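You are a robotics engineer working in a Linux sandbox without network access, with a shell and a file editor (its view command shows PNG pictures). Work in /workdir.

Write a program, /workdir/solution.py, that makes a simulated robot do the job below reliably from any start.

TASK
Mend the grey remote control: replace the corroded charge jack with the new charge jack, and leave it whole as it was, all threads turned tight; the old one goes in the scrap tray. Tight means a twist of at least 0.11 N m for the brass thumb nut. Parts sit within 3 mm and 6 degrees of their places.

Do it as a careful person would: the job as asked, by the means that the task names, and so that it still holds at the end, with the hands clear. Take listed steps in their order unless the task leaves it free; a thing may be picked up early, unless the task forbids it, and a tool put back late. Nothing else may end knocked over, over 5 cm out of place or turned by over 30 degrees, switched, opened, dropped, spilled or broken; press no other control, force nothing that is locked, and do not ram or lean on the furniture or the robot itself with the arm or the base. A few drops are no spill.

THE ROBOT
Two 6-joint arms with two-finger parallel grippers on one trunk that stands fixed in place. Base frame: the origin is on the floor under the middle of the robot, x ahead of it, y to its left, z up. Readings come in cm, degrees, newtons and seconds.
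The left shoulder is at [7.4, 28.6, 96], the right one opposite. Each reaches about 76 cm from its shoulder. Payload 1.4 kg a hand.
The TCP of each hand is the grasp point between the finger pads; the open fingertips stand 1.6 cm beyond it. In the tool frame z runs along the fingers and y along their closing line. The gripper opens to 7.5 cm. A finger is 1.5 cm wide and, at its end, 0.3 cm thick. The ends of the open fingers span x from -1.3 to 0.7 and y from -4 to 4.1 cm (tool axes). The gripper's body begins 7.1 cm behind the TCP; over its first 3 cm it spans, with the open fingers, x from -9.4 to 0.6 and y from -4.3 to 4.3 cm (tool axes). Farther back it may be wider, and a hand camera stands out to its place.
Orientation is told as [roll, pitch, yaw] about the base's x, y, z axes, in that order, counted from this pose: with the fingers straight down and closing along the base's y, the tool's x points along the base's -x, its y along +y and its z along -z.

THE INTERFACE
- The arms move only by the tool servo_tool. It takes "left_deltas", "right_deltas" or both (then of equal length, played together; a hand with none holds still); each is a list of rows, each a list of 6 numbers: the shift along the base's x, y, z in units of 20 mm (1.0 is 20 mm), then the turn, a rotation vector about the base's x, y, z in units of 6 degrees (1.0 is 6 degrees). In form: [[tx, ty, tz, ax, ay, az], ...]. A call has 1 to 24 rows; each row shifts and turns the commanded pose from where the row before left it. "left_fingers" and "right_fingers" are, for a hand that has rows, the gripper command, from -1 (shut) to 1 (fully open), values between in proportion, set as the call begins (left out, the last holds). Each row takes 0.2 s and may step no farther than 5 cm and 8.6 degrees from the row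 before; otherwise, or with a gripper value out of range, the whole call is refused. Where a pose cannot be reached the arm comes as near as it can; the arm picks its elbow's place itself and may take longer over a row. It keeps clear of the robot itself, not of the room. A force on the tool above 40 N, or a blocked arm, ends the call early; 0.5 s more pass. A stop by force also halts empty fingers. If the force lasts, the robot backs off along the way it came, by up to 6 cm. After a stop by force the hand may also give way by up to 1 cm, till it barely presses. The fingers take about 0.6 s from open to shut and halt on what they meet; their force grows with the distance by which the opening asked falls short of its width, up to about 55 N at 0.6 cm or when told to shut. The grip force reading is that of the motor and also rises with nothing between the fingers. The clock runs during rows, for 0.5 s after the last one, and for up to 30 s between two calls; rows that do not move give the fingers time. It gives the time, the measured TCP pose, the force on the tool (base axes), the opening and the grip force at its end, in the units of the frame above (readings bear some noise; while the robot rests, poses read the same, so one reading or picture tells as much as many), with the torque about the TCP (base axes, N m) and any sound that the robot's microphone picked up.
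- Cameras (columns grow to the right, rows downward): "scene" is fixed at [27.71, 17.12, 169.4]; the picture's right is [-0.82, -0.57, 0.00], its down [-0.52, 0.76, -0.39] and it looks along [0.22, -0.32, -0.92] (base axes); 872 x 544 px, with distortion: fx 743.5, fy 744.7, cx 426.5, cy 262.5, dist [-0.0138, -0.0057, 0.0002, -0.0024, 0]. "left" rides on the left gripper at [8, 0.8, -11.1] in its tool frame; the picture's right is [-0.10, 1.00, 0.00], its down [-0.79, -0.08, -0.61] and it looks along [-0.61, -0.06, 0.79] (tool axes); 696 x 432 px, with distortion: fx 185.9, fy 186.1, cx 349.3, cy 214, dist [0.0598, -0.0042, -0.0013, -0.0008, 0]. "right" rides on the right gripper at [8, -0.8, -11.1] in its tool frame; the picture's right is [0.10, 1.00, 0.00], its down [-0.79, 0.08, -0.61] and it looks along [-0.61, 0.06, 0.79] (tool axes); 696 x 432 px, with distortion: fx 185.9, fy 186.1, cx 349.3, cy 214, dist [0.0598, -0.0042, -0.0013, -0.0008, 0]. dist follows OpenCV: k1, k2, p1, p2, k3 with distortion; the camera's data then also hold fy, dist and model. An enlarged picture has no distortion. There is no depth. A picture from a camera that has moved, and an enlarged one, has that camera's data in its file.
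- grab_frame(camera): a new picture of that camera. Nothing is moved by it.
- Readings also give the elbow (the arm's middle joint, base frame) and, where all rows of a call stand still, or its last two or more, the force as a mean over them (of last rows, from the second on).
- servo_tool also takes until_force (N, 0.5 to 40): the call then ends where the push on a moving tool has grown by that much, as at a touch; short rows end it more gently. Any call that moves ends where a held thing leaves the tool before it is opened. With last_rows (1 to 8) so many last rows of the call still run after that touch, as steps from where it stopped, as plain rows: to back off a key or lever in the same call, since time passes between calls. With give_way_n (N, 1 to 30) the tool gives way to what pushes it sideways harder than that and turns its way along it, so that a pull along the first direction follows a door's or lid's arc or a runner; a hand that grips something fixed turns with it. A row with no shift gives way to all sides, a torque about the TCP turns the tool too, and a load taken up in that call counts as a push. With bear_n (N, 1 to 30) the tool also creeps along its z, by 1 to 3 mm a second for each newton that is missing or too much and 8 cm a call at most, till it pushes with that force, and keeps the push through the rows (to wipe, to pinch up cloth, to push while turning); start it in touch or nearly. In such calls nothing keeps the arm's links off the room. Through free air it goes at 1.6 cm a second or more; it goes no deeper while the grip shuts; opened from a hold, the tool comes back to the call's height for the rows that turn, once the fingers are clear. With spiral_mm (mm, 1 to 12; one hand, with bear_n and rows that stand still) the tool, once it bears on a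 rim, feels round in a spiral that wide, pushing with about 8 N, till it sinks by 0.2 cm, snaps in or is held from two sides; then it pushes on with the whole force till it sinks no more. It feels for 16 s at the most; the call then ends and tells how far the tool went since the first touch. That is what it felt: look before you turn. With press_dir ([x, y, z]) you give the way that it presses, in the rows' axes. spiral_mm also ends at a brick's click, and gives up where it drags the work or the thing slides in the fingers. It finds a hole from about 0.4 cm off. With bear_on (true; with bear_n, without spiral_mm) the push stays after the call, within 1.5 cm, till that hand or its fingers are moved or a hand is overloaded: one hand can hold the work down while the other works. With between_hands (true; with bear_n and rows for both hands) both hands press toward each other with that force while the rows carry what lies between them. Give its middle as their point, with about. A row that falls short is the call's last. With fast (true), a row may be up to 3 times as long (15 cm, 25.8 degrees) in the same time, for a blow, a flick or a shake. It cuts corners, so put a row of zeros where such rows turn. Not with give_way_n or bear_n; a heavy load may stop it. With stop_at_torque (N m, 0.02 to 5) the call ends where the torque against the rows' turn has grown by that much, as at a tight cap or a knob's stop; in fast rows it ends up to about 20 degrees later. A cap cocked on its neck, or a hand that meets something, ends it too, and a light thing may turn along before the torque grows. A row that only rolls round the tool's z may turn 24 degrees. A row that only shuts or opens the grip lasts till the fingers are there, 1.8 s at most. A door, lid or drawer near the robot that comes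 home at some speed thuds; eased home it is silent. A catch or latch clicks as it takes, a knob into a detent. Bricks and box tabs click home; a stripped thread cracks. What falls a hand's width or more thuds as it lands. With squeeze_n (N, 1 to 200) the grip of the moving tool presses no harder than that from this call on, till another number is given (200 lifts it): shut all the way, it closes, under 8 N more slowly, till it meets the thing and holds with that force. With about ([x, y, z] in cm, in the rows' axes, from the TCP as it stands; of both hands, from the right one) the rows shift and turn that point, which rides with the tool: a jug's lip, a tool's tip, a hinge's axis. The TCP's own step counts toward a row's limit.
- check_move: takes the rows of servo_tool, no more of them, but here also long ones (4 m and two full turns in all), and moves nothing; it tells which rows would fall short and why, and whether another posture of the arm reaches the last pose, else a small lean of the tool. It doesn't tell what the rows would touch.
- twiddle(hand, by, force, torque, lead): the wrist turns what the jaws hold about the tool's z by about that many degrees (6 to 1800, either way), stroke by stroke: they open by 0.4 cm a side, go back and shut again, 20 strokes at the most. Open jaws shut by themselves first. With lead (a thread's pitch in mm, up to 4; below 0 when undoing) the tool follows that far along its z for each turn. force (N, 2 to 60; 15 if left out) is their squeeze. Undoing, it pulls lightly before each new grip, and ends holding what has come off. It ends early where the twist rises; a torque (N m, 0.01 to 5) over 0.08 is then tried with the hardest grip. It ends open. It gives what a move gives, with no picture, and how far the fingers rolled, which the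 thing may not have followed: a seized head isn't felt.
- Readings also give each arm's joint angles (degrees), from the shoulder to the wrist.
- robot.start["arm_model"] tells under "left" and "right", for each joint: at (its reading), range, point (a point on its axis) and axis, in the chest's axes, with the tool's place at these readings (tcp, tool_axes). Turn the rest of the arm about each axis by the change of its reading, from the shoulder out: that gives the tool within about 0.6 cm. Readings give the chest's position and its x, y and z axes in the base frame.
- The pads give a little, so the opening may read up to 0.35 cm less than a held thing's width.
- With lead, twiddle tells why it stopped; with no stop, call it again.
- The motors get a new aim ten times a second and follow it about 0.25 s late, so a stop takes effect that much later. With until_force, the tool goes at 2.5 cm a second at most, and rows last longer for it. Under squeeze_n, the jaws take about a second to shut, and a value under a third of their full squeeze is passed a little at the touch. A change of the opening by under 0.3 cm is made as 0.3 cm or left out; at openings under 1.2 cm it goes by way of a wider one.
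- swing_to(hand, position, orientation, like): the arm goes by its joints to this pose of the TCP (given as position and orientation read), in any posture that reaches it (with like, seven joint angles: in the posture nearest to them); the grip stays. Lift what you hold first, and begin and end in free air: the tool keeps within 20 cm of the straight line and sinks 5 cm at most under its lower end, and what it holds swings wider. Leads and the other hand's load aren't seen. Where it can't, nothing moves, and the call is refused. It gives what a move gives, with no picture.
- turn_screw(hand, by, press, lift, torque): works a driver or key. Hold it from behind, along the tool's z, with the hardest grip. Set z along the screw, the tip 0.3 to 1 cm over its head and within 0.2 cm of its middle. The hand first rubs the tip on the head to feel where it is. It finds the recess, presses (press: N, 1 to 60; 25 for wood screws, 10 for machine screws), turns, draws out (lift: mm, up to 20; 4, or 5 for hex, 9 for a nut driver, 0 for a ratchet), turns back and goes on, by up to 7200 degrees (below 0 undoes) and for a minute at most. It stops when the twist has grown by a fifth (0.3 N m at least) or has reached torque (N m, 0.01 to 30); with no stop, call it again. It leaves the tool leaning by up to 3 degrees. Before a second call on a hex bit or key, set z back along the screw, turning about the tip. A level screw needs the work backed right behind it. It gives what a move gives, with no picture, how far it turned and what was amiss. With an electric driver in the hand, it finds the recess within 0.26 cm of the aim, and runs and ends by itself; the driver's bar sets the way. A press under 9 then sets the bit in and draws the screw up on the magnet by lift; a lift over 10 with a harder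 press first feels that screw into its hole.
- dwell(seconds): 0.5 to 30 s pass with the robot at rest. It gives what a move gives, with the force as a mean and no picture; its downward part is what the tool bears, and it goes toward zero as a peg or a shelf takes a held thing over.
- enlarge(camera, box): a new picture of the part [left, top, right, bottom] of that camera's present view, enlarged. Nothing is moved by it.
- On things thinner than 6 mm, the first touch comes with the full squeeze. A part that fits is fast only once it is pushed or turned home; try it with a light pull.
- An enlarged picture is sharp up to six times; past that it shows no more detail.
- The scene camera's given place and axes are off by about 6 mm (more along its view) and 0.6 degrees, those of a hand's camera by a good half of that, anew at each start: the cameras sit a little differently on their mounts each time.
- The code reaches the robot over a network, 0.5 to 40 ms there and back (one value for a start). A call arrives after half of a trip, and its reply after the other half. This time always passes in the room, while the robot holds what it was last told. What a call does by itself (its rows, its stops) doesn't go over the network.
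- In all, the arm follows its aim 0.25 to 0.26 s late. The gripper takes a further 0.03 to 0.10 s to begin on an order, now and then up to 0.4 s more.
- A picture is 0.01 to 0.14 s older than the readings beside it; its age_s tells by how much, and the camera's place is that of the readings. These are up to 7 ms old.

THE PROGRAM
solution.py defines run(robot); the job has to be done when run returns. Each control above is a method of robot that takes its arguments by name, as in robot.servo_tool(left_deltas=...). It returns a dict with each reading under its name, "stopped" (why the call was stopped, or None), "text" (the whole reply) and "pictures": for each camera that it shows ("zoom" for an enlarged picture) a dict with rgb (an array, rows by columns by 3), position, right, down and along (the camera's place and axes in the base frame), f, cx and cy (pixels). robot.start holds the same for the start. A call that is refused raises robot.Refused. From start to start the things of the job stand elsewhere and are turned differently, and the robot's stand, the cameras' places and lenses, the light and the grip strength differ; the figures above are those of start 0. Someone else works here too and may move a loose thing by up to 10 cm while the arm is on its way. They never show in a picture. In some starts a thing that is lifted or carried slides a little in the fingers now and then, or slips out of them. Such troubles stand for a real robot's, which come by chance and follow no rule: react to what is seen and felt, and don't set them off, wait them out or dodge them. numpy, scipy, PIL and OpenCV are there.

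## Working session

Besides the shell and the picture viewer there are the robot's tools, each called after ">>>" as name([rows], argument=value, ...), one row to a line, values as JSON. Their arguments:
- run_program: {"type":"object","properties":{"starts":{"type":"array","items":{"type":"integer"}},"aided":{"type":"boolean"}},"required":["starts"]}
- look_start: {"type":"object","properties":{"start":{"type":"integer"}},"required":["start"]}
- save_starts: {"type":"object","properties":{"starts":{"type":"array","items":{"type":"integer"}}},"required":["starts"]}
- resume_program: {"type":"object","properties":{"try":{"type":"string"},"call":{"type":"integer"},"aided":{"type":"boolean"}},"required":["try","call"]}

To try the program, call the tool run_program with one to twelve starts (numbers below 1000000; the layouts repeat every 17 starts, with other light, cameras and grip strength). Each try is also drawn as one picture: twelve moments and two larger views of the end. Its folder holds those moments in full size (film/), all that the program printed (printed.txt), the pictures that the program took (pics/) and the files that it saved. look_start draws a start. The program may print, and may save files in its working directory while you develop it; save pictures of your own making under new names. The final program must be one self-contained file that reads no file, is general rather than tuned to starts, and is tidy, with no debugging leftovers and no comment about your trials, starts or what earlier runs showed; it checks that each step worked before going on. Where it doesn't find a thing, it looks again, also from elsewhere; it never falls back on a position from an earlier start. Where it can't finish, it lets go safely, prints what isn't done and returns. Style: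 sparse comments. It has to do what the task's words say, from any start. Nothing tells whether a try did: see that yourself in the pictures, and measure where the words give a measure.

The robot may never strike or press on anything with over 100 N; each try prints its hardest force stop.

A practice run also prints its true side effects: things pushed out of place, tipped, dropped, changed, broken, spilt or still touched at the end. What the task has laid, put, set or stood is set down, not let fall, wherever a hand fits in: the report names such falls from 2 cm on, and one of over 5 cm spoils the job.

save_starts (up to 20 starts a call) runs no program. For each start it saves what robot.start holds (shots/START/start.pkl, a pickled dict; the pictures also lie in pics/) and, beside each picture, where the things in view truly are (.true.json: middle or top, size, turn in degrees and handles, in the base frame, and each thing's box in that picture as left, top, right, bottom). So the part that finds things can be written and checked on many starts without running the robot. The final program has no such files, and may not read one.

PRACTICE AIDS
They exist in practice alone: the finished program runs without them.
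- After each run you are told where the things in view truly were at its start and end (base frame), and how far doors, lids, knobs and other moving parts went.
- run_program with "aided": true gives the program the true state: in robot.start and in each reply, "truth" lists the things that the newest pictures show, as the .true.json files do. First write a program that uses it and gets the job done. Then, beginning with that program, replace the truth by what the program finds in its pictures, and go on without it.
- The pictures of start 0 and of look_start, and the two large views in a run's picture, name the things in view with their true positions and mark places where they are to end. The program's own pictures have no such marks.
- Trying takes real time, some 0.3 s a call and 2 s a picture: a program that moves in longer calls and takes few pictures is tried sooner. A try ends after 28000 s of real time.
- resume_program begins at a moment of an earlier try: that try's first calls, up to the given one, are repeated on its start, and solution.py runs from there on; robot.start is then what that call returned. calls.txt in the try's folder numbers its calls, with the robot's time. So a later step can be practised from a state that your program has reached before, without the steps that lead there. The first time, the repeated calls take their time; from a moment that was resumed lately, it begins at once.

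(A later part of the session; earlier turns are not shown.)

```bash
cd /workdir && cat src/d_arm.py
```

```text
# ---------------------------------------------------------------- arms

class Chain:
    MOVING = [0, 1, 3, 4, 5, 6]

    def __init__(self, model, chest):
        self.start = np.radians(model["at"])[self.MOVING]
        self.points = np.array(model["point"])[self.MOVING] + chest
        axes = np.array(model["axis"])[self.MOVING]
        self.axes = axes / norm(axes, axis=1, keepdims=True)
        self.home = frame(np.add(model["tcp"], chest), model["tool_axes"])
        self.low, self.high = np.radians(model["range"])[self.MOVING].T + [[4 * DEG], [-4 * DEG]]
        self.low[2] = 30 * DEG  # the elbow stays well bent
        self.neutral = np.array([25, 35, 80, 60, 90, 0]) * DEG

    def forward(self, q):
        """Tool pose and its Jacobian."""
        T, points, axes = np.eye(4), [], []
        for point, axis, angle in zip(self.points, self.axes, q - self.start):
            points.append(apply(T, point))
            axes.append(T[:3, :3] @ axis)
            joint = pose(turn=axis * angle)
            joint[:3, 3] = point - joint[:3, :3] @ point
            T = T @ joint
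        T = T @ self.home
        return T, np.c_[np.cross(axes, T[:3, 3] - points), axes].T


def solve(forward, goal, q):
    """Joint angles at which forward gives the goal, or None."""
    for _ in range(30):
        T, J = forward(q)
        error = gap(T, goal)
        if abs(error).max() < 1e-5:
            return q
        step = np.linalg.lstsq(J, error, rcond=None)[0]
        q = q + step * min(1, 0.4 / abs(step).max())
        q[2] = max(q[2], 20 * DEG)
    return None


def eased(n):
    return np.r_[np.arange(1, n), n - 0.4, n - 0.1, n] / n


SAFE_HEIGHT = 11.5


class Arm:
    STIFFNESS = np.array([8000, 8000, 8000, 1000, 1000, 1000])  # N cm per radian
    JERK = np.array([0.14, 0.2, 0.3, 0.07, 0.05, 0.1]) * DEG  # scatter of a small move
    SUBSETS = [np.array(s) for s in itertools.product((False, True), repeat=6) if any(s)]

    def __init__(self, robot, name):
        start = robot.start
        self.robot, self.name = robot, name
        self.side = 1 if name == "left" else -1
        self.chain = Chain(start["arm_model"][name], start["chest position"])
        self.q = self.chain.start
        self.note(start)
        self.command = self.read
        self.wide = Shot(start["pictures"][name])
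        self.mount = self.given_mount = inv(self.read) @ self.wide.given
        self.lag = np.array([[0.6, 1.5, 0.8, 1.25, 1.1, 0.95], [0.65, 1.9, 1.15, 1.25, 1.1, 0.95]]) * DEG
        self.locate(np.eye(4))
        self.load = self.held = None
        self.aim = self.way = self.push = None

    def note(self, reply):
        get = lambda key: np.array(reply[f"{self.name}_{key}"], float)
        turn = Rotation.from_euler("xyz", get("orientation"), degrees=True).as_rotvec()
        self.read = pose(get("position"), turn) @ FINGERS_DOWN
        told = np.radians(get("joint angles"))[Chain.MOVING]
        exact = solve(self.chain.forward, self.read, told)
        self.q = told if exact is None else exact
        self.width, self.squeeze = float(get("grip_width")), float(get("grip_force"))
        self.force, self.torque = get("ft_force"), get("wrist_torque")
        self.heard = str(reply.get("heard") or "")
        self.reply = reply  # LOG
        return reply

    # Where the tool truly is: the readings, plus joint offsets learnt from pictures.

    def locate(self, work):
        self.to_work = inv(work)
        self.bias = np.zeros(10)
        self.bias_doubt = np.diag(np.r_[np.full(6, 2 * DEG), 2, 2, 0.7, 5 * DEG] ** 2)
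        self.trim = np.eye(4)
        self.fixes = []

    def modelled(self, q, bias):
        T, J = self.chain.forward(q + bias[:6])
        W = pose(bias[6:9], (0, 0, bias[9])) @ self.to_work
        return W @ T, np.r_[W[:3, :3] @ J[:3], W[:3, :3] @ J[3:]]

    def true(self, q):
        T, J = self.modelled(q, self.bias)
        return T @ self.trim, J

    @property
    def tool(self):
        return self.true(self.q)[0]

    @property
    def camera(self):
        return self.tool @ self.mount

    def learn(self, q, camera):
        tool, before, P = camera @ inv(self.mount), self.bias, self.bias_doubt
        for _ in range(3):
            T = self.modelled(q, self.bias)[0]
            H = np.array([gap(T, self.modelled(q, self.bias + d)[0]) for d in 1e-4 * np.eye(10)]).T / 1e-4
            gain = P @ H.T @ inv(H @ P @ H.T + np.diag(spread(0.1, 0.25) ** 2))
            self.bias = before + gain @ (gap(T, tool) + H @ (self.bias - before))
        drift = np.r_[np.full(6, 0.03 * DEG), 0.02, 0.02, 0, 0.03 * DEG]
        self.bias_doubt = P - gain @ H @ P + np.diag(drift ** 2)
        self.trim = inv(self.modelled(q, self.bias)[0]) @ tool
        self.fixes.append((q, camera))

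    def zoom(self, points, masked=True):
        """An enlarged picture of these points, given in the tool's frame, with the hand at rest."""
        uv = np.clip(self.wide.pixels(apply(inv(self.mount), points)), 0, self.wide.size)
        half = np.maximum(np.ptp(uv, axis=0) / 2, self.wide.size / 12)
        middle = np.clip((uv.max(0) + uv.min(0)) / 2, half, self.wide.size - half)
        box = [int(v) for v in (*(middle - half), *(middle + half))]
        take = lambda: Shot(self.robot.enlarge(camera=self.name, box=box)["pictures"]["zoom"])
        shot = take()
        if norm(gap(self.read @ self.given_mount, shot.given)[:3]) > 0.08:
            LOG(self, "moving", gap(self.read @ self.given_mount, shot.given))
            self.note(self.robot.dwell(seconds=0.5))
            shot = take()
            self.given_mount = inv(self.read) @ shot.given
        if masked:
            self.mask(shot)
        return shot

    def mask(self, shot):
        for outline in finger_outlines(self.width):
            shot.hide(apply(inv(self.mount), outline), hull=False)
        shot.hide(apply(inv(self.mount), corners((-9.4, -4.6, -13), (0.7, 4.6, -6.6))))

    def fix(self):
        """Find the tool's true pose from the remote's edges, if they are in view."""
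        view, edges = inv(self.mount), carried(inv(self.tool), REMOTE_EDGES)
        self.wide.clear[:] = 1
        self.mask(self.wide)
        keep, uv, _ = self.wide.visible(carried(view, edges))
        near = edges[keep, 0][(abs(uv - self.wide.centre + (0, 30)) < (200, 130)).all(1)]
        if keep.sum() < 150 or self.camera[2, 3] < 12:
            return False
        for wide_search in (not self.fixes or len(near) < 170, True):
            if wide_search:
                shot = self.zoom(np.concatenate([edges[keep, 0] + c for c in corners((-3, -3, 0), (3, 3, 0))]))
                guesses = [pose((0, 0, z), (0, 0, a * DEG)) for z in range(-2, 3) for a in range(-12, 13, 3)]
                search = spread(3, 4), 0.25 * shot.f, guesses
            else:
                shot = self.zoom(np.concatenate([near + 0.5, near - 0.5]))
                search = spread(0.5, 0.5), 0.05 * shot.f
            if self.load:
                shot.hide(apply(view @ self.held, self.load.corners()))
            D, share, count = shot.match(view, edges, *search)
            for _ in range(3 if wide_search else share < 0.65):
                tilts = [raised(turned(D, (a * DEG, b * DEG, 0), apply(D, edges[:, 0].mean(0))), z / 6)
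                         for a, b, z in itertools.product((-4, 0, 4), repeat=3)]
                again = shot.match(view, edges, search[0], 0.06 * shot.f, tilts)
                if again[1] > share + 0.02:
                    D, share, count = again
            LOG(self, "fix", gap(np.eye(4), D), share, count, shot)
            if share > 0.5 and count > (120 if self.fixes else 220):
                self.learn(self.q, self.tool @ inv(D) @ self.mount)
                return True
        return False

    def find_fingers(self):
        """Correct the camera's place on the hand from where it sees the open fingers."""
        shot = self.zoom(corners((-1, -5.5, -3), (1.5, 5.5, 2.5)), masked=False)
        guesses = [pose(self.mount[:3, 2] * d) for d in np.arange(-1.2, 1.3, 0.3)]
        D, share, _ = shot.match(inv(self.mount), finger_edges(self.width), spread(1, 0.15), 0.08 * shot.f, guesses)
        LOG(self, "fingers", gap(np.eye(4), D), share, _, shot)
        if share > 0.6:
            self.mount, fixes = inv(D) @ self.mount, self.fixes
            self.locate(inv(self.to_work))
            for q, camera in fixes:
                self.learn(q, camera)
        return share > 0.6

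    # Moving: every joint sticks until its command leads by that joint's lag.

    def posture(self, goal, q=None):
        q = solve(self.true, goal, self.chain.neutral if q is None else q)
        return q if q is not None and (q >= self.chain.low).all() and (q <= self.chain.high).all() else None

    def reaches(self, goal):
        return all(self.posture(raised(goal, height)) is not None for height in (-1, 3))

    def leant(self, T, degrees):
        """The pose with the wrist leant toward the shoulder."""
        tips = apply(T, TIPS)
        axis = np.cross(UP, apply(self.to_work, self.chain.points[0]) - tips)
        return turned(T, axis / norm(axis) * degrees * DEG, tips)

    def above(self, T, height):
        """A posture with the fingertips over those of T, at this height or more."""
        T = raised(T, max(0, height - apply(T, TIPS)[2]))
        for degrees in range(0, 50, 6):
            q = self.posture(self.leant(T, degrees))
            if q is not None:
                return q
        raise Trouble(f"a place is out of the {self.name} arm's reach")

    def send(self, commands, opening=None, **options):
        rows = []
        longest = np.array([4.5, 8.2 * DEG]) * (3 if options.get("fast") else 1)
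        for q in commands:
            T = self.chain.forward(q)[0]
            step = gap(self.command, T)
            n = int((norm(step.reshape(2, 3), axis=1) / longest).max()) + 1
            rows += [(step / n / spread(2, 6)).tolist()] * n
            self.command = T
        if opening is not None:
            options[f"{self.name}_fingers"] = float(np.clip(opening / 3.75 - 1, -1, 1))
        rows = rows or [[0.0] * 6]
        for i in range(0, len(rows), 24):
            reply = self.note(self.robot.servo_tool(**{f"{self.name}_deltas": rows[i:i + 24]}, **options))
            why = reply["stopped"] or next((key for key in reply if "out of reach" in key), None)
            if why:
                LOG(self, "STOP", why, self.force, self.width, self.heard)
                self.command = self.read
                self.anchor()
                raise Trouble(f"the {self.name} arm stopped: {why}")

    def anchor(self):
        """Set the command outright, where the hand is: summed rows drift, and a stop loses it."""
        self.aim, T = None, self.chain.forward(self.q + self.lead(0) + self.strain(self.q))[0]
        angles = Rotation.from_matrix((T @ FINGERS_DOWN)[:3, :3]).as_euler("xyz", degrees=True)
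        with contextlib.suppress(self.robot.Refused):
            before = self.read  # LOG
            self.note(self.robot.swing_to(hand=self.name, position=T[:3, 3].tolist(), orientation=angles.tolist(),
                                          like=np.insert(self.q / DEG, 2, 0).tolist()))
            LOG(self, "anchor", gap(before, self.read), self.reply["stopped"] or "")
            self.command = T

    def lead(self, way):
        """The command's lead for joints going this way (-1 to 1 each)."""
        return (self.lag[0] - self.lag[1]) / 2 + way * self.lag.mean(0)

    def strain(self, q, force=(0, 0, 0), twist=0.0, point=TIPS):
        """The further lead that bears the load and exerts a force (N) and a twist (N m)."""
        T, J = self.true(q)
        force = np.add(force, (0, 0, self.load.weight if self.load else 0))
        torque = np.cross(T[:3, :3] @ point, force) + (0, 0, 100 * twist)
        return J.T @ np.r_[force, torque] / self.STIFFNESS

    def follow(self, path, learn=False, force=(0, 0, 0), **options):
        """Run through joint postures, then take the strain off the joints."""
        aim, way, commands = self.q, np.zeros(6), []
        for q in path:
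            going = (abs(q - aim) > self.JERK / 2) | ((q - aim) * way > 0)
            way = np.where(going, np.sign(q - aim), way)
            lead = self.lead(way) + self.strain(q, force)
            if len(path) > 1 and not commands:
                commands.append(aim + lead)
            aim = np.where(going, q, aim)
            commands.append(aim + lead)
        before, self.aim = self.q, None
        self.send(commands + commands[-1:] * 2 + [aim + self.lead(0) + self.strain(aim)], **options)
        LOG(self, "DATA", before, path, commands[-1], way, learn)
        if learn:
            for j in np.flatnonzero(way):
                short = (aim[j] - self.q[j]) * way[j]
                self.lag[int(way[j] < 0), j] += np.clip(0.5 * short, -0.25 * DEG, 0.25 * DEG)

    def line_to(self, goal, step, q):
        """Postures along a straight line, slowing toward its end."""
        start = self.true(q)[0]
        way = gap(start, goal)
        n = int(max(norm(way[:3]) / step, norm(way[3:]) / (7 * DEG))) + 1
        path = []
        for share in eased(n):
            q = solve(self.true, advanced(start, way * share), q)
            if q is None:
                raise Trouble(f"a place is out of the {self.name} arm's reach")
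            path.append(q)
        return path

    def go(self, goal, step=1.5, **options):
        self.follow(self.line_to(goal, step, self.q), **options)
        LOG(self, "go", gap(self.tool, goal), self.heard)

    def travel(self, goal, height=SAFE_HEIGHT, **options):
        """Rise, cross over by the joints, and come down to the goal."""
        self.anchor()
        here, there = apply(self.tool, TIPS), apply(goal, TIPS)
        if norm((there - here)[:2]) < 1.2 and norm(gap(self.tool, goal)[3:]) < 10 * DEG:
            height = max(here[2], there[2])
        up, over = self.above(self.tool, height), self.above(goal, height)
        n = int(abs((over - up) / (np.array([4, 4, 5, 7, 7, 7]) * DEG)).max()) + 1
        path = self.line_to(self.true(up)[0], 1.5, self.q)
        for share in eased(n):
            q = up + (over - up) * share
            T = self.true(q)[0]
            path.append(q if apply(T, TIPS)[2] > height - 0.3 else self.above(T, height))
        if there[2] < height:
            path += self.line_to(self.true(self.above(goal, 0))[0], 1.5, over)
        self.follow(path, True, **options)
        LOG(self, "travel", gap(self.tool, goal), self.heard)

    def drive(self, stages, point=TIPS):
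        """Move in contact. A stage is a goal, the force to exert there and a number of rows."""
        if self.aim is None:
            self.aim, self.way, self.push = self.q, np.zeros(6), self.strain(self.q)
        commands = []
        for goal, force, rows in stages:
            q = self.line_to(goal, 5, self.aim)[-1]
            step, push = q - self.aim, self.strain(q, force, point=point)
            self.way = np.where(abs(step) > 0.15 * DEG, np.sign(step), self.way * (0, 1, 1, 0, 0, 0))
            commands += list(np.linspace(self.aim + self.push, q + push, rows + 1)[1:] + self.lead(self.way))
            self.aim, self.push = q, push
        self.send(commands + commands[-1:])
        LOG(self, "drive", gap(goal, self.tool), force, self.force, self.width, self.heard)

    def jacobian(self, point):
        T, J = self.true(self.q)
        J[:3] += np.cross(J[3:].T, T[:3, :3] @ point).T
        return J

    def straight_pull(self):
        """A pull of 1 N upward, aimed so that the hand springs nearly straight up when it comes free."""
        J = self.jacobian(TIPS)[:3]
        force = np.linalg.solve(J / self.STIFFNESS @ J.T, UP)
        return force / force[2] * (0.7, 0.7, 1)

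    def relax(self):
        self.aim = None
        self.send([self.q + self.lead(0) + self.strain(self.q)])

    def miss(self, goal, point):
        return gap(self.tool @ pose(point), goal @ pose(point))

    def nudge(self, goal, slack, point):
        """One small move, by those joints that give the best chance of ending within the slack."""
        A, wanted = self.jacobian(point) / slack[:, None], self.miss(goal, point) / slack
        options = []
        for moving in self.SUBSETS:
            step = np.zeros(6)
            B = A[:, moving]
            step[moving] = np.linalg.solve(B.T @ B + np.diag((0.03 * norm(B, axis=0)) ** 2), B.T @ wanted)
            step[abs(step) < self.JERK / 2] = 0
            scatter = np.hypot(norm(A * (step != 0) * (self.JERK + 0.03 * abs(step)), axis=1), 0.2)
            left = abs(A @ step - wanted)
            options.append(((log_ndtr((1 - left) / scatter) + log_ndtr((1 + left) / scatter)).sum(), step))
        step = max(options, key=lambda option: option[0])[1]
        before = self.q  # LOG
        self.follow([self.q + step], True)
        LOG(self, "nudge", self.miss(goal, point), step / DEG, (self.q - before) / DEG)

    def settle(self, goal, slack, point=TIPS, tries=6):
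        for _ in range(tries):
            if (abs(self.miss(goal, point)) < slack).all():
                return True
            self.nudge(goal, slack, point)
        return (abs(self.miss(goal, point)) < slack).all()

    def align(self, goal, slack, point=TIPS, looks=5):
        """Settle on the goal until a picture confirms it."""
        for _ in range(looks):
            self.fix()
            if (abs(self.miss(goal, point)) < slack).all():
                return True
            self.settle(goal, 0.8 * slack, point, 3)
        return False

    def grip(self, opening, **options):
        self.send([], opening, **options)
        LOG(self, "grip", self.width, self.squeeze, self.heard)
```

```bash
cd /workdir && cat src/e_bench.py
```

```text
# ---------------------------------------------------------------- finding, picking and placing

def slack(x, y, z, degrees=1.5):
    return spread(np.array([x, y, z]), degrees)


class Bench:
    VIEWS = [(3, 13, 17, 0), (-1, 15, 14, 10), (-2, 10, 16, -35), (10, 16, 15, -60), (-4, 3, 15, -80), (12, 18, 17, 0)]

    def __init__(self, robot):
        self.robot = robot
        self.left, self.right = self.arms = Arm(robot, "left"), Arm(robot, "right")
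        self.parts = self.nut, self.clamp, self.pack, self.old, self.new, self.tray = make_parts()
        for part in self.parts[:4]:
            part.pose = part.seat
        self.resting = set()

    def fitter(self, part):
        return self.left if part.yaw < 0 else self.right

    def rest(self, arm):
        if arm not in self.resting:
            arm.travel(arm.to_work @ hand_at(29, 36 * arm.side, BENCH_HEIGHT + 19, -20 * arm.side, -11))
            self.resting.add(arm)

    def use(self, arm):
        """Give this arm the room."""
        self.rest(self.right if arm is self.left else self.left)
        self.resting.discard(arm)
        return arm

    def views(self, arm):
        """Take the hand from one view of its side of the mat to the next."""
        for x, y, z, yaw in self.VIEWS:
            self.use(arm).travel(hand_at(x, 4 + y * arm.side, z, yaw * arm.side, -5), 14,
                                 opening=None if arm.load else 7.5)
            yield

    def get_bearings(self):
        pictures = dict(self.robot.start["pictures"])
        for height in BENCH_HEIGHT + np.array([0, 0, 4, -4]):
            shots = {name: Shot(pictures[name]) for name in ("scene", "left", "right")}
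            for arm in self.arms:
                arm.mask(shots[arm.name])
            _, work = max((spot_remote(s, height) for s in shots.values()), key=lambda found: found[0])
            for arm in self.arms:
                arm.locate(work)
            if all(self.calibrate(arm, height) for arm in self.arms):
                return
            for arm in self.arms:
                self.rest(arm)
            for name in shots:
                pictures[name] = self.robot.grab_frame(camera=name)["pictures"][name]
        raise Trouble("the remote control was not found")

    def calibrate(self, arm, height):
        for _ in self.views(arm):
            shot = Shot(self.robot.grab_frame(camera=arm.name)["pictures"][arm.name])
            arm.mask(shot)
            score, work = spot_remote(shot, height)
            LOG(arm, "spot", score, work)
            if score > 0.36 and (score > 0.45 or norm(apply(arm.to_work, work[:3, 3])) < 12):
                arm.locate(work)
            if arm.fix():
                break
        else:
            return False
        self.scan(arm, [part for part in self.parts if part.pose is None])
        for x, y, yaw in ((-3, 19, 0), (-3, 15, 20), (0, 22, -15)):
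            arm.travel(hand_at(x, 4 + y * arm.side, 9, yaw * arm.side))
            if arm.find_fingers():
                return True
        return False

    # Seeing the parts.

    def picture(self, arm, points, behind_remote=True):
        shot = arm.zoom(apply(inv(arm.tool), points))
        for _, low, high in REMOTE_BOXES if behind_remote else ():
            shot.hide(apply(inv(arm.camera), corners(low, high)))
        return shot

    def sight(self, arm, part, place, turns=(-10, -5, 0, 5, 10), reach=1.5):
        """Fit the part near this pose. Gives the pose, the share that matches and the share in view."""
        shot = self.picture(arm, apply(place, part.corners(np.array([reach, reach, 0.5]))), place[2, 3] < 2.5)
        view, middle = inv(arm.camera) @ place, part.box.mean(0)
        scale = shot.f / apply(view, middle)[2]
        guesses = [turned(pose((0, 0, z)), (0, 0, turn * DEG), middle)
                   for turn in ([0] if part.round else turns) for z in ((-0.6, 0, 0.6) if len(turns) < 9 else (0,))]
        doubt = np.r_[1, 1, 0.3, np.radians([0.7, 0.7, 0.1 if part.round else 8])]
        D, share, _ = shot.match(view, part.edges, doubt, reach * scale, guesses, max(2, round(scale / 20)))
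        shown = shot.share_shown(carried(view @ D, part.edges))
        LOG(arm, "sight", part.name, place @ D, share, shown, shot, TRUTH(arm, part))
        return place @ D, share, shown

    def scan(self, arm, wanted):
        """Look for these parts among all that isn't blue on the mat."""
        if not wanted:
            return
        places = grid(np.add(MAT[0], 0.5), np.add(MAT[1], -0.5), 0.7, 0.15)
        rgb, shown = self.picture(arm, places[::10, ::10].reshape(-1, 3)).colours(apply(inv(arm.camera), places))
        warmth = sum(tints(rgb))
        for blob in blobs(shown & (warmth > 0.55 * np.percentile(warmth[shown], 30)), places[..., :2], 5):
            middle, sides, _ = cv2.minAreaRect(blob.astype(np.float32))
            if clearance([(*middle, 0.7)], self.obstacles()) < 0:
                continue
            for part in wanted:
                if part.pose is None and all(0.5 * a < b < a + 3 for a, b in zip(part.size, sorted(sides))):
                    guess = flat(*middle) @ pose(-part.box.mean(0) * (1, 1, 0))
                    place, share, shown = self.sight(arm, part, guess, range(0, 360, 8), 1 + part.size[1] / 2)
                    if share > 0.62 and shown > 0.6:
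                        part.pose = place
                        break

    def find(self, part):
        """Unless its place is known, look for the part on the mat and then at its seat."""
        arms = self.arms if part.yaw < 0 or part is self.tray else self.arms[::-1]
        for arm in arms if part.pose is None else ():
            for _ in self.views(arm):
                arm.fix()
                self.scan(arm, [part])
                if part.pose is not None:
                    return
        if part.pose is None and part.seat is not None:
            self.use(arms[0]).travel(raised(part.seat @ part.grip(self.seat_pitch(part)), 3.5), opening=5)
            self.seated(arms[0], part)
        if part.pose is None:
            raise Trouble(f"the {part.name} was not found")

    def seated(self, arm, part):
        arm.fix()
        place, share, _ = self.sight(arm, part, part.seat, reach=0.8)
        part.pose = place if share > 0.55 else None
        return share > 0.55 and (abs(gap(place, raised(part.seat, -0.12))) < slack(0.3, 0.3, 0.37, 4)).all()

    def still_there(self, arm, part):
        """Whether the part lies about where it was; its pose is noted anew."""
        place, share, shown = self.sight(arm, part, part.pose)
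        if shown < 0.45:
            return True
        shift = gap(part.pose, place)
        part.pose = place if share > 0.55 else None
        return share > 0.55 and norm(shift[:2]) < 2 and abs(shift[5]) < 15 * DEG

    def check(self, arm, part):
        if not self.still_there(arm, part):
            raise Trouble(f"the {part.name} has moved")

    def check_load(self, arm):
        """See how the part sits in the fingers now."""
        part, tips = arm.load, pose(TIPS)
        if arm.width < part.size[0] - 0.5:
            raise Trouble(f"the {part.name} slipped from the fingers")
        shot = arm.zoom(apply(arm.held, part.corners(0.8)))
        edges = carried(inv(tips) @ arm.held, part.edges)
        scale = shot.f / 14
        guesses = [pose((0, 0, z), (0, turn * DEG, 0)) for z in (0, 0.4) for turn in ([0] if part.round else (0, -6, 6))]
        doubt = np.r_[0.15, 0.05, 0.2, np.radians([0.5, 1 if part.round else 4, 0.5])]
        D, share, _ = shot.match(inv(arm.mount) @ tips, edges, doubt, 0.5 * scale, guesses, max(2, round(scale / 20)))
        LOG(arm, "load", gap(np.eye(4), D), share, _, shot, arm.tool @ tips @ D @ inv(tips) @ arm.held, TRUTH(arm, part))
        if share > 0.55:
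            seen, middle = tips @ D @ inv(tips) @ arm.held, part.box.mean(0)
            # A small part's distance is seen badly, so along the line of sight the likeliest shift is taken.
            ray, likely = apply(seen, middle) - arm.mount[:3, 3], np.array([0.08, 0.05, 0.2])
            shift, ray = (apply(seen, middle) - apply(arm.held, middle)) / likely, ray / norm(ray)
            back = -(ray / likely) @ shift / (norm(ray / likely) ** 2 + (part.size[1] / 0.3) ** 2)
            arm.held = pose(back * ray) @ seen

    # Choosing grips and places.

    def obstacles(self, but=None):
        loose = [(part.pose, *part.box) for part in self.parts if part.pose is not None and part is not but]
        return REMOTE_BOXES + KEEP_OUT + loose

    def choose(self, options, but):
        """Of options (cost, opening, arm, tool pose, ...) the cheapest that is in reach and has room."""
        points, boxes = {width: hand_points(width) for width in {o[1] for o in options}}, self.obstacles(but)
        rated = [(clearance(apply(o[3], points[o[1]]), boxes), o) for o in options]
        for room, option in sorted(rated, key=lambda pair: pair[1][0] + 2.5 / np.clip(pair[0], 0.1, 1.2)):
            if room > 0.1 and option[2].reaches(option[3]):
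                LOG(option[2], "choose", option[0], room, option[3] @ FINGERS_DOWN)
                return option[1:]
        raise Trouble("no hand has room there")

    def seat_pitch(self, part):
        """The least lean at which the hand reaches the part's seat."""
        for height, pitch in [*itertools.product((4.2,), (-11, -15, -19)), *itertools.product((3,), (-19, -23, -27, -31))]:
            if self.fitter(part).posture(raised(part.seat, height) @ part.grip(pitch)) is not None:
                return pitch
        raise Trouble(f"the {part.name}'s place is out of reach")

    def grip_options(self, part):
        """The grip that fitting takes, and dearer ones that only serve to move the part."""
        arm, pitch = self.fitter(part), self.seat_pitch(part)
        turns = range(0, 360, 20 if part.round else 180 if part.size[1] > 5 else 90)
        for hand, turn, lean, roll in itertools.product(self.arms, turns, {pitch, 0, -11, -25, -38}, (0, -15, 15)):
            fits = hand is arm and (turn == 0 or part.round) and lean == pitch and roll == 0
            grip = part.grip(lean, turn)
            axis = flat(0, 0, 0, part.yaw + turn)[:3, 0]
            tips = apply(grip, TIPS)
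            rolled = turned(raised(grip, max(0, abs(roll) / 22 - tips[2])), axis * roll * DEG, tips)
            cost = abs(yaw_of(part.pose @ grip) - part.yaw) / 300 if fits else 3 + abs(lean + 11) / 40 + abs(roll) / 20
            yield cost, part.across(grip) + 1.4, hand, part.pose @ rolled, rolled, grip, fits

    def close_on(self, arm, part, goal, grip, squeeze=35):
        """Shut the fingers on the part, which has the grip `grip` with the tool at `goal`."""
        across = part.across(grip)
        error = gap(np.eye(4), inv(arm.tool) @ goal) * (1, 0, 1, 0, 1, 0)
        arm.grip(0, squeeze_n=squeeze)
        if abs(arm.width - across + 0.1) > 0.3:
            arm.grip(across + 1.2)
            raise Trouble(f"the fingers missed the {part.name}")
        arm.load, arm.held, part.pose = part, advanced(np.eye(4), error) @ inv(grip), None

    def release(self, arm):
        part, arm.load = arm.load, None
        part.pose = arm.tool @ arm.held
        arm.relax()
        arm.grip(arm.width + 1.1)
        return part

    def pick(self, part):
        """Take the part from the mat with the grip for fitting it, moving it first if need be."""
        for _ in range(3):
            self.find(part)
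            opening, hand, _, rolled, grip, fits = self.choose([*self.grip_options(part)], part)
            self.use(hand).travel(raised(part.pose @ rolled, part.size[2] + 1.5), opening=opening)
            hand.fix()
            for height in (part.size[2] - 0.3, 0):
                self.check(hand, part)
                hand.go(raised(part.pose @ rolled, height), 0.5)
                hand.settle(raised(part.pose @ rolled, height), slack(0.2, 0.2, 0.3 if height else 0.12, 2.5))
            self.check(hand, part)
            hand.settle(part.pose @ rolled, slack(0.12, 0.12, 0.1, 2.5))
            self.close_on(hand, part, part.pose @ rolled, grip)
            hand.go(raised(hand.tool, 1.5), 0.5)
            self.check_load(hand)
            if fits:
                return
            self.park(hand)
        raise Trouble(f"the {part.name} could not be gripped the right way")

    def set_down(self, arm, goal):
        arm.travel(raised(goal, 2))
        meant = goal @ arm.held
        self.check_load(arm)
        goal = pose((meant - goal @ arm.held)[:3, 3]) @ goal
        arm.align(raised(goal, 2), slack(0.3, 0.3, 0.4, 2), looks=1)
        for depth in (0.7, 1.3, 1.9):
            arm.go(raised(goal, -depth), 0.35)
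            if arm.tool[2, 3] > goal[2, 3] - depth + 0.35:
                break
        part = self.release(arm)
        part.pose = flat(*part.pose[:3, 3], yaw_of(part.pose))
        arm.go(raised(arm.tool, part.size[2] + 0.5), 0.6)
        place, share, shown = self.sight(arm, part, part.pose)
        if share > 0.55 and shown > 0.45:
            part.pose = place

    def free_spot(self, arm):
        """A place on the mat for the part in the hand, from which it can be taken for fitting."""
        part = arm.load
        liked = {self.nut: (4, -15), self.clamp: (-4, -19), self.pack: (-6, 22)}.get(part, (-1, 22))
        taker, grip = self.fitter(part), part.grip(self.seat_pitch(part))
        boxes, hand, options = self.obstacles(), hand_points(part.size[0] + 1.6), []
        body = np.concatenate(np.linspace(part.corners(), part.corners()[::-1], 5))
        for spot, yaw in itertools.product(grid((-7, -22), (17, 29), 0, 1).reshape(-1, 3), range(-90, 91, 30)):
            place = flat(*spot, yaw)
            outline = apply(place, body)
            if ((outline[:, :2] > np.add(MAT[0], -1)) & (outline[:, :2] < np.add(MAT[1], 2.2))).all():
                room = min(clearance(outline, boxes), 5)
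                if room > 1:
                    options.append((norm(spot[:2] - liked) / 10 + abs(yaw) / 40 + 6 / room, place))
        options.sort(key=lambda option: option[0])
        for needed, (_, place) in itertools.product((1.2, 0.6), options[:400]):
            moves = (arm, place @ inv(arm.held)), (taker, place @ grip)
            if all(clearance(apply(T, hand), boxes) > needed and who.reaches(T) for who, T in moves):
                LOG(arm, "park", part.name, place)
                return place
        raise Trouble(f"there is no free spot for the {part.name}")

    def park(self, arm):
        self.set_down(self.use(arm), self.free_spot(arm) @ inv(arm.held))
```

```bash
cd /workdir && cat src/f_job.py
```

```text
# ---------------------------------------------------------------- the repair

THREAD_PITCH = 0.08
THREAD_END, STUD_TIP = 7.8, 8.3
TIGHT = 0.27  # N m over the wrist's own drag: well over what is asked, as the reading is rough
PULLING_GRIP = hand_at(0, 0.6, 1.55, -90, -27)  # on the pack, leant clear of the other hand


class Repair(Bench):

    def in_remote(self, part):
        self.find(part)
        return norm((part.pose - part.seat)[:3, 3]) < 1.8

    def grip_in_seat(self, arm, part, grip, tolerance):
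        goal = part.pose @ grip
        over = raised(goal, max(1.8, 7 - apply(goal, TIPS)[2]))
        self.use(arm).travel(raised(over, 1.5), opening=part.size[0] + 1.1)
        if not arm.fix():
            raise Trouble("the remote control is not where it was")
        arm.go(over, 0.5)
        arm.align(over, slack(0.15, 0.2, 0.3))
        arm.go(goal, 0.4)
        arm.align(goal, tolerance)
        self.close_on(arm, part, goal, grip)

    def comes_free(self, arm, lift=0.7):
        """Try the held part with a light pull; it stays lifted if it comes."""
        arm.fix()
        start = arm.tool
        arm.go(raised(start, lift), 0.25)
        arm.fix()
        free = arm.tool[2, 3] - start[2, 3] > 0.45 * lift
        LOG(arm, "free", arm.tool[2, 3] - start[2, 3], lift)
        if not free:
            arm.relax()
        return free

    def let_go_in_seat(self, arm):
        self.release(arm)
        arm.go(raised(arm.tool, 2.5), 0.5)

    # The thumb nut.

    def nut_grip(self, yaw, height):
        return pose((0, 0, height)) @ self.nut.grip(turn=yaw - self.nut.yaw)

    def stroke_ends(self):
        yaws = [yaw for yaw in range(-85, 170, 5) if self.right.posture(self.nut_grip(yaw, 9)) is not None]
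        runs = np.split(yaws, np.flatnonzero(np.diff(yaws) > 5) + 1)
        longest = max(runs, key=len)
        if len(longest) < 22:
            raise Trouble("the thumb nut is out of reach")
        return longest[0] + 10, longest[-1] - 10

    def swing(self, start, degrees, rise=0.0, hop=0.0, **options):
        """Take the tool from the pose `start` round the stud."""
        arm, path = self.right, []
        for share in eased(int(abs(degrees) / (18 if hop else 12)) + 1):
            lift = rise * share + hop * np.sin(np.pi * share)
            path += arm.line_to(flat(0, 0, lift, degrees * share) @ start, 9, path[-1] if path else arm.q)[-1:]
        arm.follow(path, fast=True, **options)

    def grip_nut(self, yaw, squeeze):
        """Come to the nut on its stud with this yaw and take it."""
        arm, nut = self.use(self.right), self.nut
        goal = self.nut_grip(yaw, nut.pose[2, 3])
        if norm(apply(arm.tool, TIPS) - apply(goal, TIPS)) < 0.8:
            now = yaw_of(arm.tool)
            self.swing(self.nut_grip(now, nut.pose[2, 3]), yaw - now, hop=0.5, learn=True)
        else:
            arm.travel(raised(goal, 3.5), opening=3)
            arm.align(raised(goal, 1.8), slack(0.15, 0.15, 0.3))
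            arm.go(goal, 0.5)
        arm.fix()
        arm.settle(goal, slack(0.1, 0.1, 0.12))
        self.close_on(arm, nut, goal, nut.grip(), squeeze)
        return goal

    def leave_nut(self, height):
        self.release(self.right).pose = pose((0, 0, height))
        self.right.anchor()

    def take_nut_off(self):
        arm, nut = self.right, self.nut
        if not self.in_remote(nut):
            return
        low, high = self.stroke_ends()
        for _ in range(int(12 * 360 / (high - low))):
            rise = THREAD_PITCH * (high - low) / 360
            height = min(nut.pose[2, 3] + rise, THREAD_END)
            self.swing(self.grip_nut(low, 50), high - low, rise)
            LOG(arm, "undone", height, TRUTH(arm, nut))
            if height > THREAD_END - 0.1 and self.comes_free(arm):
                arm.go(raised(arm.tool, 1), 0.4)
                return self.park(arm)
            self.leave_nut(height)
        raise Trouble("the thumb nut does not come off")

    def twists(self):
        """Turn on round the stud in small steps, giving the twist read after each."""
        arm = self.right
        start, q = arm.tool, arm.q
        for degrees in range(3, 40, 3):
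            ahead = arm.line_to(flat(0, 0, 0, -degrees) @ start, 9, q)[-1]
            way, q = np.clip((ahead - q) / (0.3 * DEG), -1, 1) * (0, 0, 0, 1, 1, 1), ahead
            arm.send([q + arm.lead(way)] * 2)
            LOG(arm, "twist", degrees, arm.torque, (q - arm.q)[5] / DEG, arm.heard)
            yield arm.torque[2]

    def resistance(self, drag):
        """Turn on with a hard grip for as long as the nut resists; gives the most twist that it took."""
        self.right.grip(0, squeeze_n=200)
        felt = []
        for twist in self.twists():
            felt.append(twist - drag)
            if felt[-1] > TIGHT or len(felt) > 4 and max(felt[-4:]) < 0.07:
                break
        return max(felt)

    def start_nut(self, yaw, stroke):
        """Set the nut on the stud and turn it till the thread holds it."""
        arm = self.right
        self.pick(self.nut)
        arm.held = arm.held @ flat(0, 0, 0, yaw_of(inv(arm.held)) - yaw)
        for _ in range(3):
            self.lower_onto_stud(arm, THREAD_END + 0.2)
            self.swing(pose((0, 0, THREAD_END)) @ inv(arm.held), -stroke - 30, force=(0, 0, -2))
            if not self.comes_free(arm):
                return self.leave_nut(THREAD_END - 0.05)
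        raise Trouble("the thumb nut does not take the thread")

    def put_nut_on(self):
        arm, nut = self.right, self.nut
        low, high = self.stroke_ends()
        stroke, drag, felt = high - low - 35, None, [0, 0]
        if not self.in_remote(nut):
            self.start_nut(high, stroke)
        for _ in range(int(12 * 360 / stroke)):
            height = max(nut.pose[2, 3] - THREAD_PITCH * stroke / 360, nut.seat[2, 3])
            # With so light a grip the fingers slip before the thread is strained.
            self.swing(self.grip_nut(high, 12), -stroke, force=(0, 0, -1))
            if drag is not None and height < nut.seat[2, 3] + 0.07:
                felt.append(self.resistance(drag))
            LOG(arm, "done", height, TRUTH(arm, nut))
            self.leave_nut(height)
            if drag is None:
                drag = max(0, np.median([*itertools.islice(self.twists(), 5)]))
            if felt[-1] > TIGHT or min(felt[-2:]) > 0.7 * TIGHT:
                break
        else:
            raise Trouble("the thumb nut does not come tight")
        arm.go(raised(arm.tool, 2.5), 0.5)
        arm.go(self.nut_grip(high - 30, STUD_TIP + 1.5))
        if not self.seated(arm, nut):
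            raise Trouble("the thumb nut is not down on the clamp")

    # Taking parts out.

    def lift_clamp(self):
        arm, clamp = self.right, self.clamp
        self.grip_in_seat(arm, clamp, clamp.grip(self.seat_pitch(clamp)), slack(0.1, 0.2, 0.1))
        if not any(self.comes_free(arm, lift) for lift in (1.0, 1.4)):
            self.let_go_in_seat(arm)
            raise Trouble("the pack clamp does not lift")
        arm.go(raised(clamp.seat, 2.6) @ inv(arm.held), 0.4)

    @contextlib.contextmanager
    def holding_down(self):
        """The right hand presses on the clamp's post meanwhile."""
        arm, press = self.right, pose((0.4, 1.6, 6.3), (27 * DEG, 0, 0)) @ hand_at(0, 0, 0, 0, -11)
        corner = (0.55, 0, 1.55)
        self.resting.discard(arm)
        arm.travel(pose((0, -4, 5.5)) @ press, opening=0)
        arm.fix()
        arm.go(raised(press, 2.8))
        arm.align(raised(press, 2.8), slack(0.2, 0.2, 0.3, 2))
        try:
            arm.go(press, 0.4)
            arm.drive([(press, (0, 8, -22), 8)], corner)
            yield
        finally:
            arm.drive([(press, (0, 0, 0), 8)], corner)
            arm.go(raised(press, 3))
            arm.go(pose((0, -5, 5.5)) @ press)

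    def pull_out(self, part):
        arm, place = self.left, part.pose
        if part is self.pack:
            self.grip_in_seat(arm, part, PULLING_GRIP, slack(0.15, 0.3, 0.25))
        else:
            self.grip_in_seat(arm, part, part.grip(self.seat_pitch(part)), slack(0.12, 0.12, 0.15))
        start, upward = arm.tool, arm.straight_pull()
        rise = lambda: arm.tool[2, 3] - start[2, 3]
        with self.holding_down():
            arm.grip(0, squeeze_n=200)
            for pull in range(4, 37, 2):
                arm.drive([(start, pull * upward, 3)])
                # The arm bends under the pull, so the readings rise before the part does.
                if "pop" in arm.heard or rise() > 1.1 + 0.03 * pull:
                    if rise() < 1.6:
                        arm.go(pose((0, -0.2, 2)) @ start, 0.5)
                    break
            else:
                arm.drive([(start, (0, 0, 0), 5)])
        arm.fix()
        if rise() < 0.7:
            self.let_go_in_seat(arm)
            part.pose = place
            raise Trouble(f"the {part.name} does not come out")

    def take(self, part):
        """Get the part into the hand that fits it, from the mat or out of the remote."""
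        if not self.in_remote(part):
            self.pick(part)
        elif part is self.clamp:
            self.lift_clamp()
        else:
            self.pull_out(part)

    def set_aside(self, part):
        if self.in_remote(part):
            self.take(part)
            self.park(self.fitter(part))

    def scrap_old_jack(self):
        arm, old, tray = self.left, self.old, self.tray
        self.find(tray)
        self.take(old)
        for _ in range(4):
            self.find(tray)
            options = []
            for yaw, lean in itertools.product(range(-60, 181, 20), (0, 8, 16, 24)):
                goal = arm.leant(flat(*tray.pose[:2, 3], 0.4 + lean / 50, yaw) @ inv(arm.held), lean)
                options.append((abs(yaw) / 200 + lean / 10, 2.6, arm, goal))
            goal, before = self.choose(options, tray)[2], tray.pose
            self.use(arm).travel(raised(goal, 3))
            if self.still_there(arm, tray):
                break
        else:
            raise Trouble("the scrap tray keeps moving")
        self.set_down(arm, pose((*(tray.pose - before)[:2, 3], 0)) @ goal)
        if (abs(apply(inv(tray.pose), old.pose[:3, 3])) > tray.box[1] - 0.5).any():
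            raise Trouble("the corroded jack does not lie in the tray")

    # Putting parts in.

    def lower_onto_stud(self, arm, height):
        """Set the held part's bore over the stud and work it down past the tip to this height."""
        at = lambda z, x=0, y=0: pose((x, y, z)) @ inv(arm.held)
        self.use(arm).travel(at(STUD_TIP + 1.5))
        for _ in range(4):
            arm.fix()
            self.check_load(arm)
            bore = arm.held[:3, 3]
            arm.go(at(STUD_TIP + 0.3), 0.4)
            arm.align(at(STUD_TIP + 0.2), slack(0.08, 0.08, 0.15, 1.2), bore)
            arm.go(at(STUD_TIP - 0.7), 0.2)
            for _ in range(5):
                arm.fix()
                LOG(arm, "onstud", arm.tool @ arm.held, TRUTH(arm, arm.load))
                x, y, z = apply(arm.tool, bore)
                if z < height and np.hypot(x, y) < (0.11 if z > THREAD_END else 0.25):
                    return
                arm.go(at(z - 0.3, -0.4 * x, -0.4 * y), 0.2, force=(0, 0, -1))
            arm.go(at(STUD_TIP + 0.8), 0.4)
        raise Trouble(f"the {arm.load.name} does not go onto the stud")

    def put_clamp_on(self):
        arm, clamp = self.right, self.clamp
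        self.take(clamp)
        self.lower_onto_stud(arm, STUD_TIP - 0.6)
        at = lambda z, yaw=0: clamp.seat @ flat(0, 0, z, yaw) @ inv(arm.held)
        for yaw in (0, 3, -3, 6, -6):
            arm.drive([(at(0.7, yaw), (0, 0, -1), 5)])
            arm.fix()
            LOG(arm, "onpin", arm.tool @ arm.held, TRUTH(arm, clamp))
            if (arm.tool @ arm.held)[2, 3] < clamp.seat[2, 3] + 0.9:
                break
        else:
            raise Trouble("the pack clamp does not go onto its pin")
        arm.drive([(at(-0.3), (0, 0, -2), 6)])
        self.let_go_in_seat(arm)
        if not self.seated(arm, clamp):
            raise Trouble("the pack clamp is not seated")

    def put_pack_in(self):
        """One end goes in first and is pushed to the wall; then the pack is levelled and pressed down."""
        arm, pack = self.left, self.pack
        self.take(pack)
        at = lambda x, y, z, dip=0: pack.seat @ pose((x, y, z), (-dip * DEG, 0, 0)) @ inv(arm.held)
        off = lambda: (arm.tool @ arm.held - pack.seat)[:3, 3]
        self.use(arm).travel(at(0, 0, 3.5))
        for attempt in range(4):
            arm.fix()
            self.check_load(arm)
            for height, tolerance in ((1.8, slack(0.1, 0.15, 0.25, 1)), (1.1, slack(0.15, 0.25, 0.15, 1))):
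                arm.go(at(0, -0.3, height, 4), 0.4)
                arm.align(at(0, -0.3, height, 4), tolerance, looks=3)
            arm.drive([(at(0, 0.15, 1, 4), (0, 1.5, 0), 4)])
            arm.fix()  # LOG
            LOG(arm, "wall", arm.tool @ arm.held, TRUTH(arm, pack))
            for strength in (0, 1, 1.5, 1.5):
                side = -strength * np.sign(off()[0])
                arm.drive([(at(0.15 * side, 0.1, 0.2), (1.2 * side, 0.7, -3), 8)])
                arm.fix()
                LOG(arm, "bay", arm.tool @ arm.held, TRUTH(arm, pack))
                if off()[2] < 0.6 or abs(off()[1]) > 0.4:
                    break
            for push in range(8, 33, 4) if (abs(off()) < (0.25, 0.4, 0.9)).all() else ():
                arm.drive([(at(0, 0, -0.3), (0, 0, -push), 4)])
                arm.fix()
                LOG(arm, "press", arm.tool @ arm.held, TRUTH(arm, pack))
                if off()[2] < 0.12:
                    break
                arm.grip(0, squeeze_n=200)
            if off()[2] < 0.4:
                break
            arm.go(at(0, -0.3, 2.2), 0.4)
        else:
            raise Trouble("the battery pack does not go into its bay")
        arm.drive([(at(0, 0, -0.3), (0, 0, 0), 4)])
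        self.let_go_in_seat(arm)
        if not self.seated(arm, pack):
            raise Trouble("the battery pack is not seated")

    def slide_into_seat(self, arm, jack):
        """The jack is leant and slid along the wall, till its low edge meets the side of its seat."""
        at = lambda x, y, z, roll=0: jack.seat @ pose((x, y, z), (0, -roll * DEG, 0)) @ inv(arm.held)
        arm.go(at(0.3, -0.25, 1, 7), 0.4)
        arm.align(at(0.3, -0.25, 1, 7), slack(0.15, 0.15, 0.25, 2), arm.held[:3, 3], looks=3)
        LOG(arm, "hover", arm.tool @ arm.held, TRUTH(arm, jack))
        arm.go(at(0.3, 0.1, 0.9, 7), force=(0, 1, 0))
        arm.go(at(0.3, 0.05, 0.15, 7), 0.3, force=(0, 1, -1))
        side, level = 1, False
        for step in range(9):
            arm.fix()
            x, y, z = (arm.tool @ arm.held - jack.seat)[:3, 3]
            LOG(arm, "in", arm.tool @ arm.held, TRUTH(arm, jack))
            if level and z < 0.28 and abs(x) < 0.15:
                return True
            side = np.sign(x) if abs(x) > 0.1 else side
            level = step > 0 and not level and abs(x) < 0.1
            if level:
                arm.go(at(x, y + 0.05, z - 0.45), 0.2, force=(-0.5 * side, 1, -1))
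            else:
                arm.go(at(-(0.05 + 0.03 * step) * side, max(y, 0) + 0.05, z - 0.1, 7 * side), 0.2, force=(0, 1, -2.5))
        arm.go(raised(arm.tool, 0.7), 0.4)
        return False

    def put_new_jack_in(self):
        arm, jack, point = self.left, self.new, (0, 0, 2)
        self.take(jack)
        over = lambda z: jack.seat @ pose((0.2, -0.4, z)) @ inv(arm.held)
        self.use(arm).travel(over(3.8))
        arm.fix()
        self.check_load(arm)
        arm.go(over(3.1), 0.4)
        arm.align(over(3.1), slack(0.25, 0.2, 0.35, 3), arm.held[:3, 3], looks=3)
        if not any(self.slide_into_seat(arm, jack) for _ in range(3)):
            raise Trouble("the new jack does not go into its seat")
        start = arm.tool
        arm.grip(0, squeeze_n=200)
        arm.relax()
        for push in range(6, 36, 3):
            arm.drive([(start, (0, 0, -push), 2)], point)
            if "snap" in arm.heard:
                break
        else:
            raise Trouble("the new jack does not snap home")
        arm.drive([(start, (0, 0, 0), 5)], point)
        self.let_go_in_seat(arm)

    # Running the steps.

    def recover(self):
        """Leave both hands empty."""
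        for arm in self.arms:
            arm.relax()
            if arm.load and arm.width < arm.load.size[0] - 0.5:
                arm.load = None
        for arm in self.arms:
            if arm.load:
                self.use(arm)
                if norm((arm.tool @ arm.held - arm.load.seat)[:3, 3]) < 1.5 and not self.comes_free(arm, 1.2):
                    self.let_go_in_seat(arm)
                else:
                    self.park(arm)

    def withdraw(self):
        for arm in self.arms:
            self.rest(arm)

    def steps(self):
        return [("find the remote control", self.get_bearings),
                ("take the thumb nut off", self.take_nut_off),
                ("lift the pack clamp off", lambda: self.set_aside(self.clamp)),
                ("lift the battery pack out", lambda: self.set_aside(self.pack)),
                ("put the corroded jack in the scrap tray", self.scrap_old_jack),
                ("fit the new jack", self.put_new_jack_in),
                ("put the battery pack back", self.put_pack_in),
                ("put the pack clamp back", self.put_clamp_on),
                ("screw the thumb nut tight", self.put_nut_on),
                ("take the hands away", self.withdraw)]

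    def attempt(self, title, step, tries=5):
        for again in range(tries):
            try:
                if again:
                    self.recover()
                step()
                return True
            except (Trouble, self.robot.Refused) as trouble:
                print(f"While trying to {title}: {trouble}")
        return False


def run(robot):
    job = Repair(robot)
    steps = job.steps()
    for index, step in enumerate(steps):
        if not job.attempt(*step):
            job.attempt("let go", job.recover, 2)
            job.attempt(*steps[-1], 2)
            print("Not done: " + "; ".join(title for title, _ in steps[index:]))
            return
    print("The new jack is in, the remote control is whole again, and the old jack is in the scrap tray.")
```

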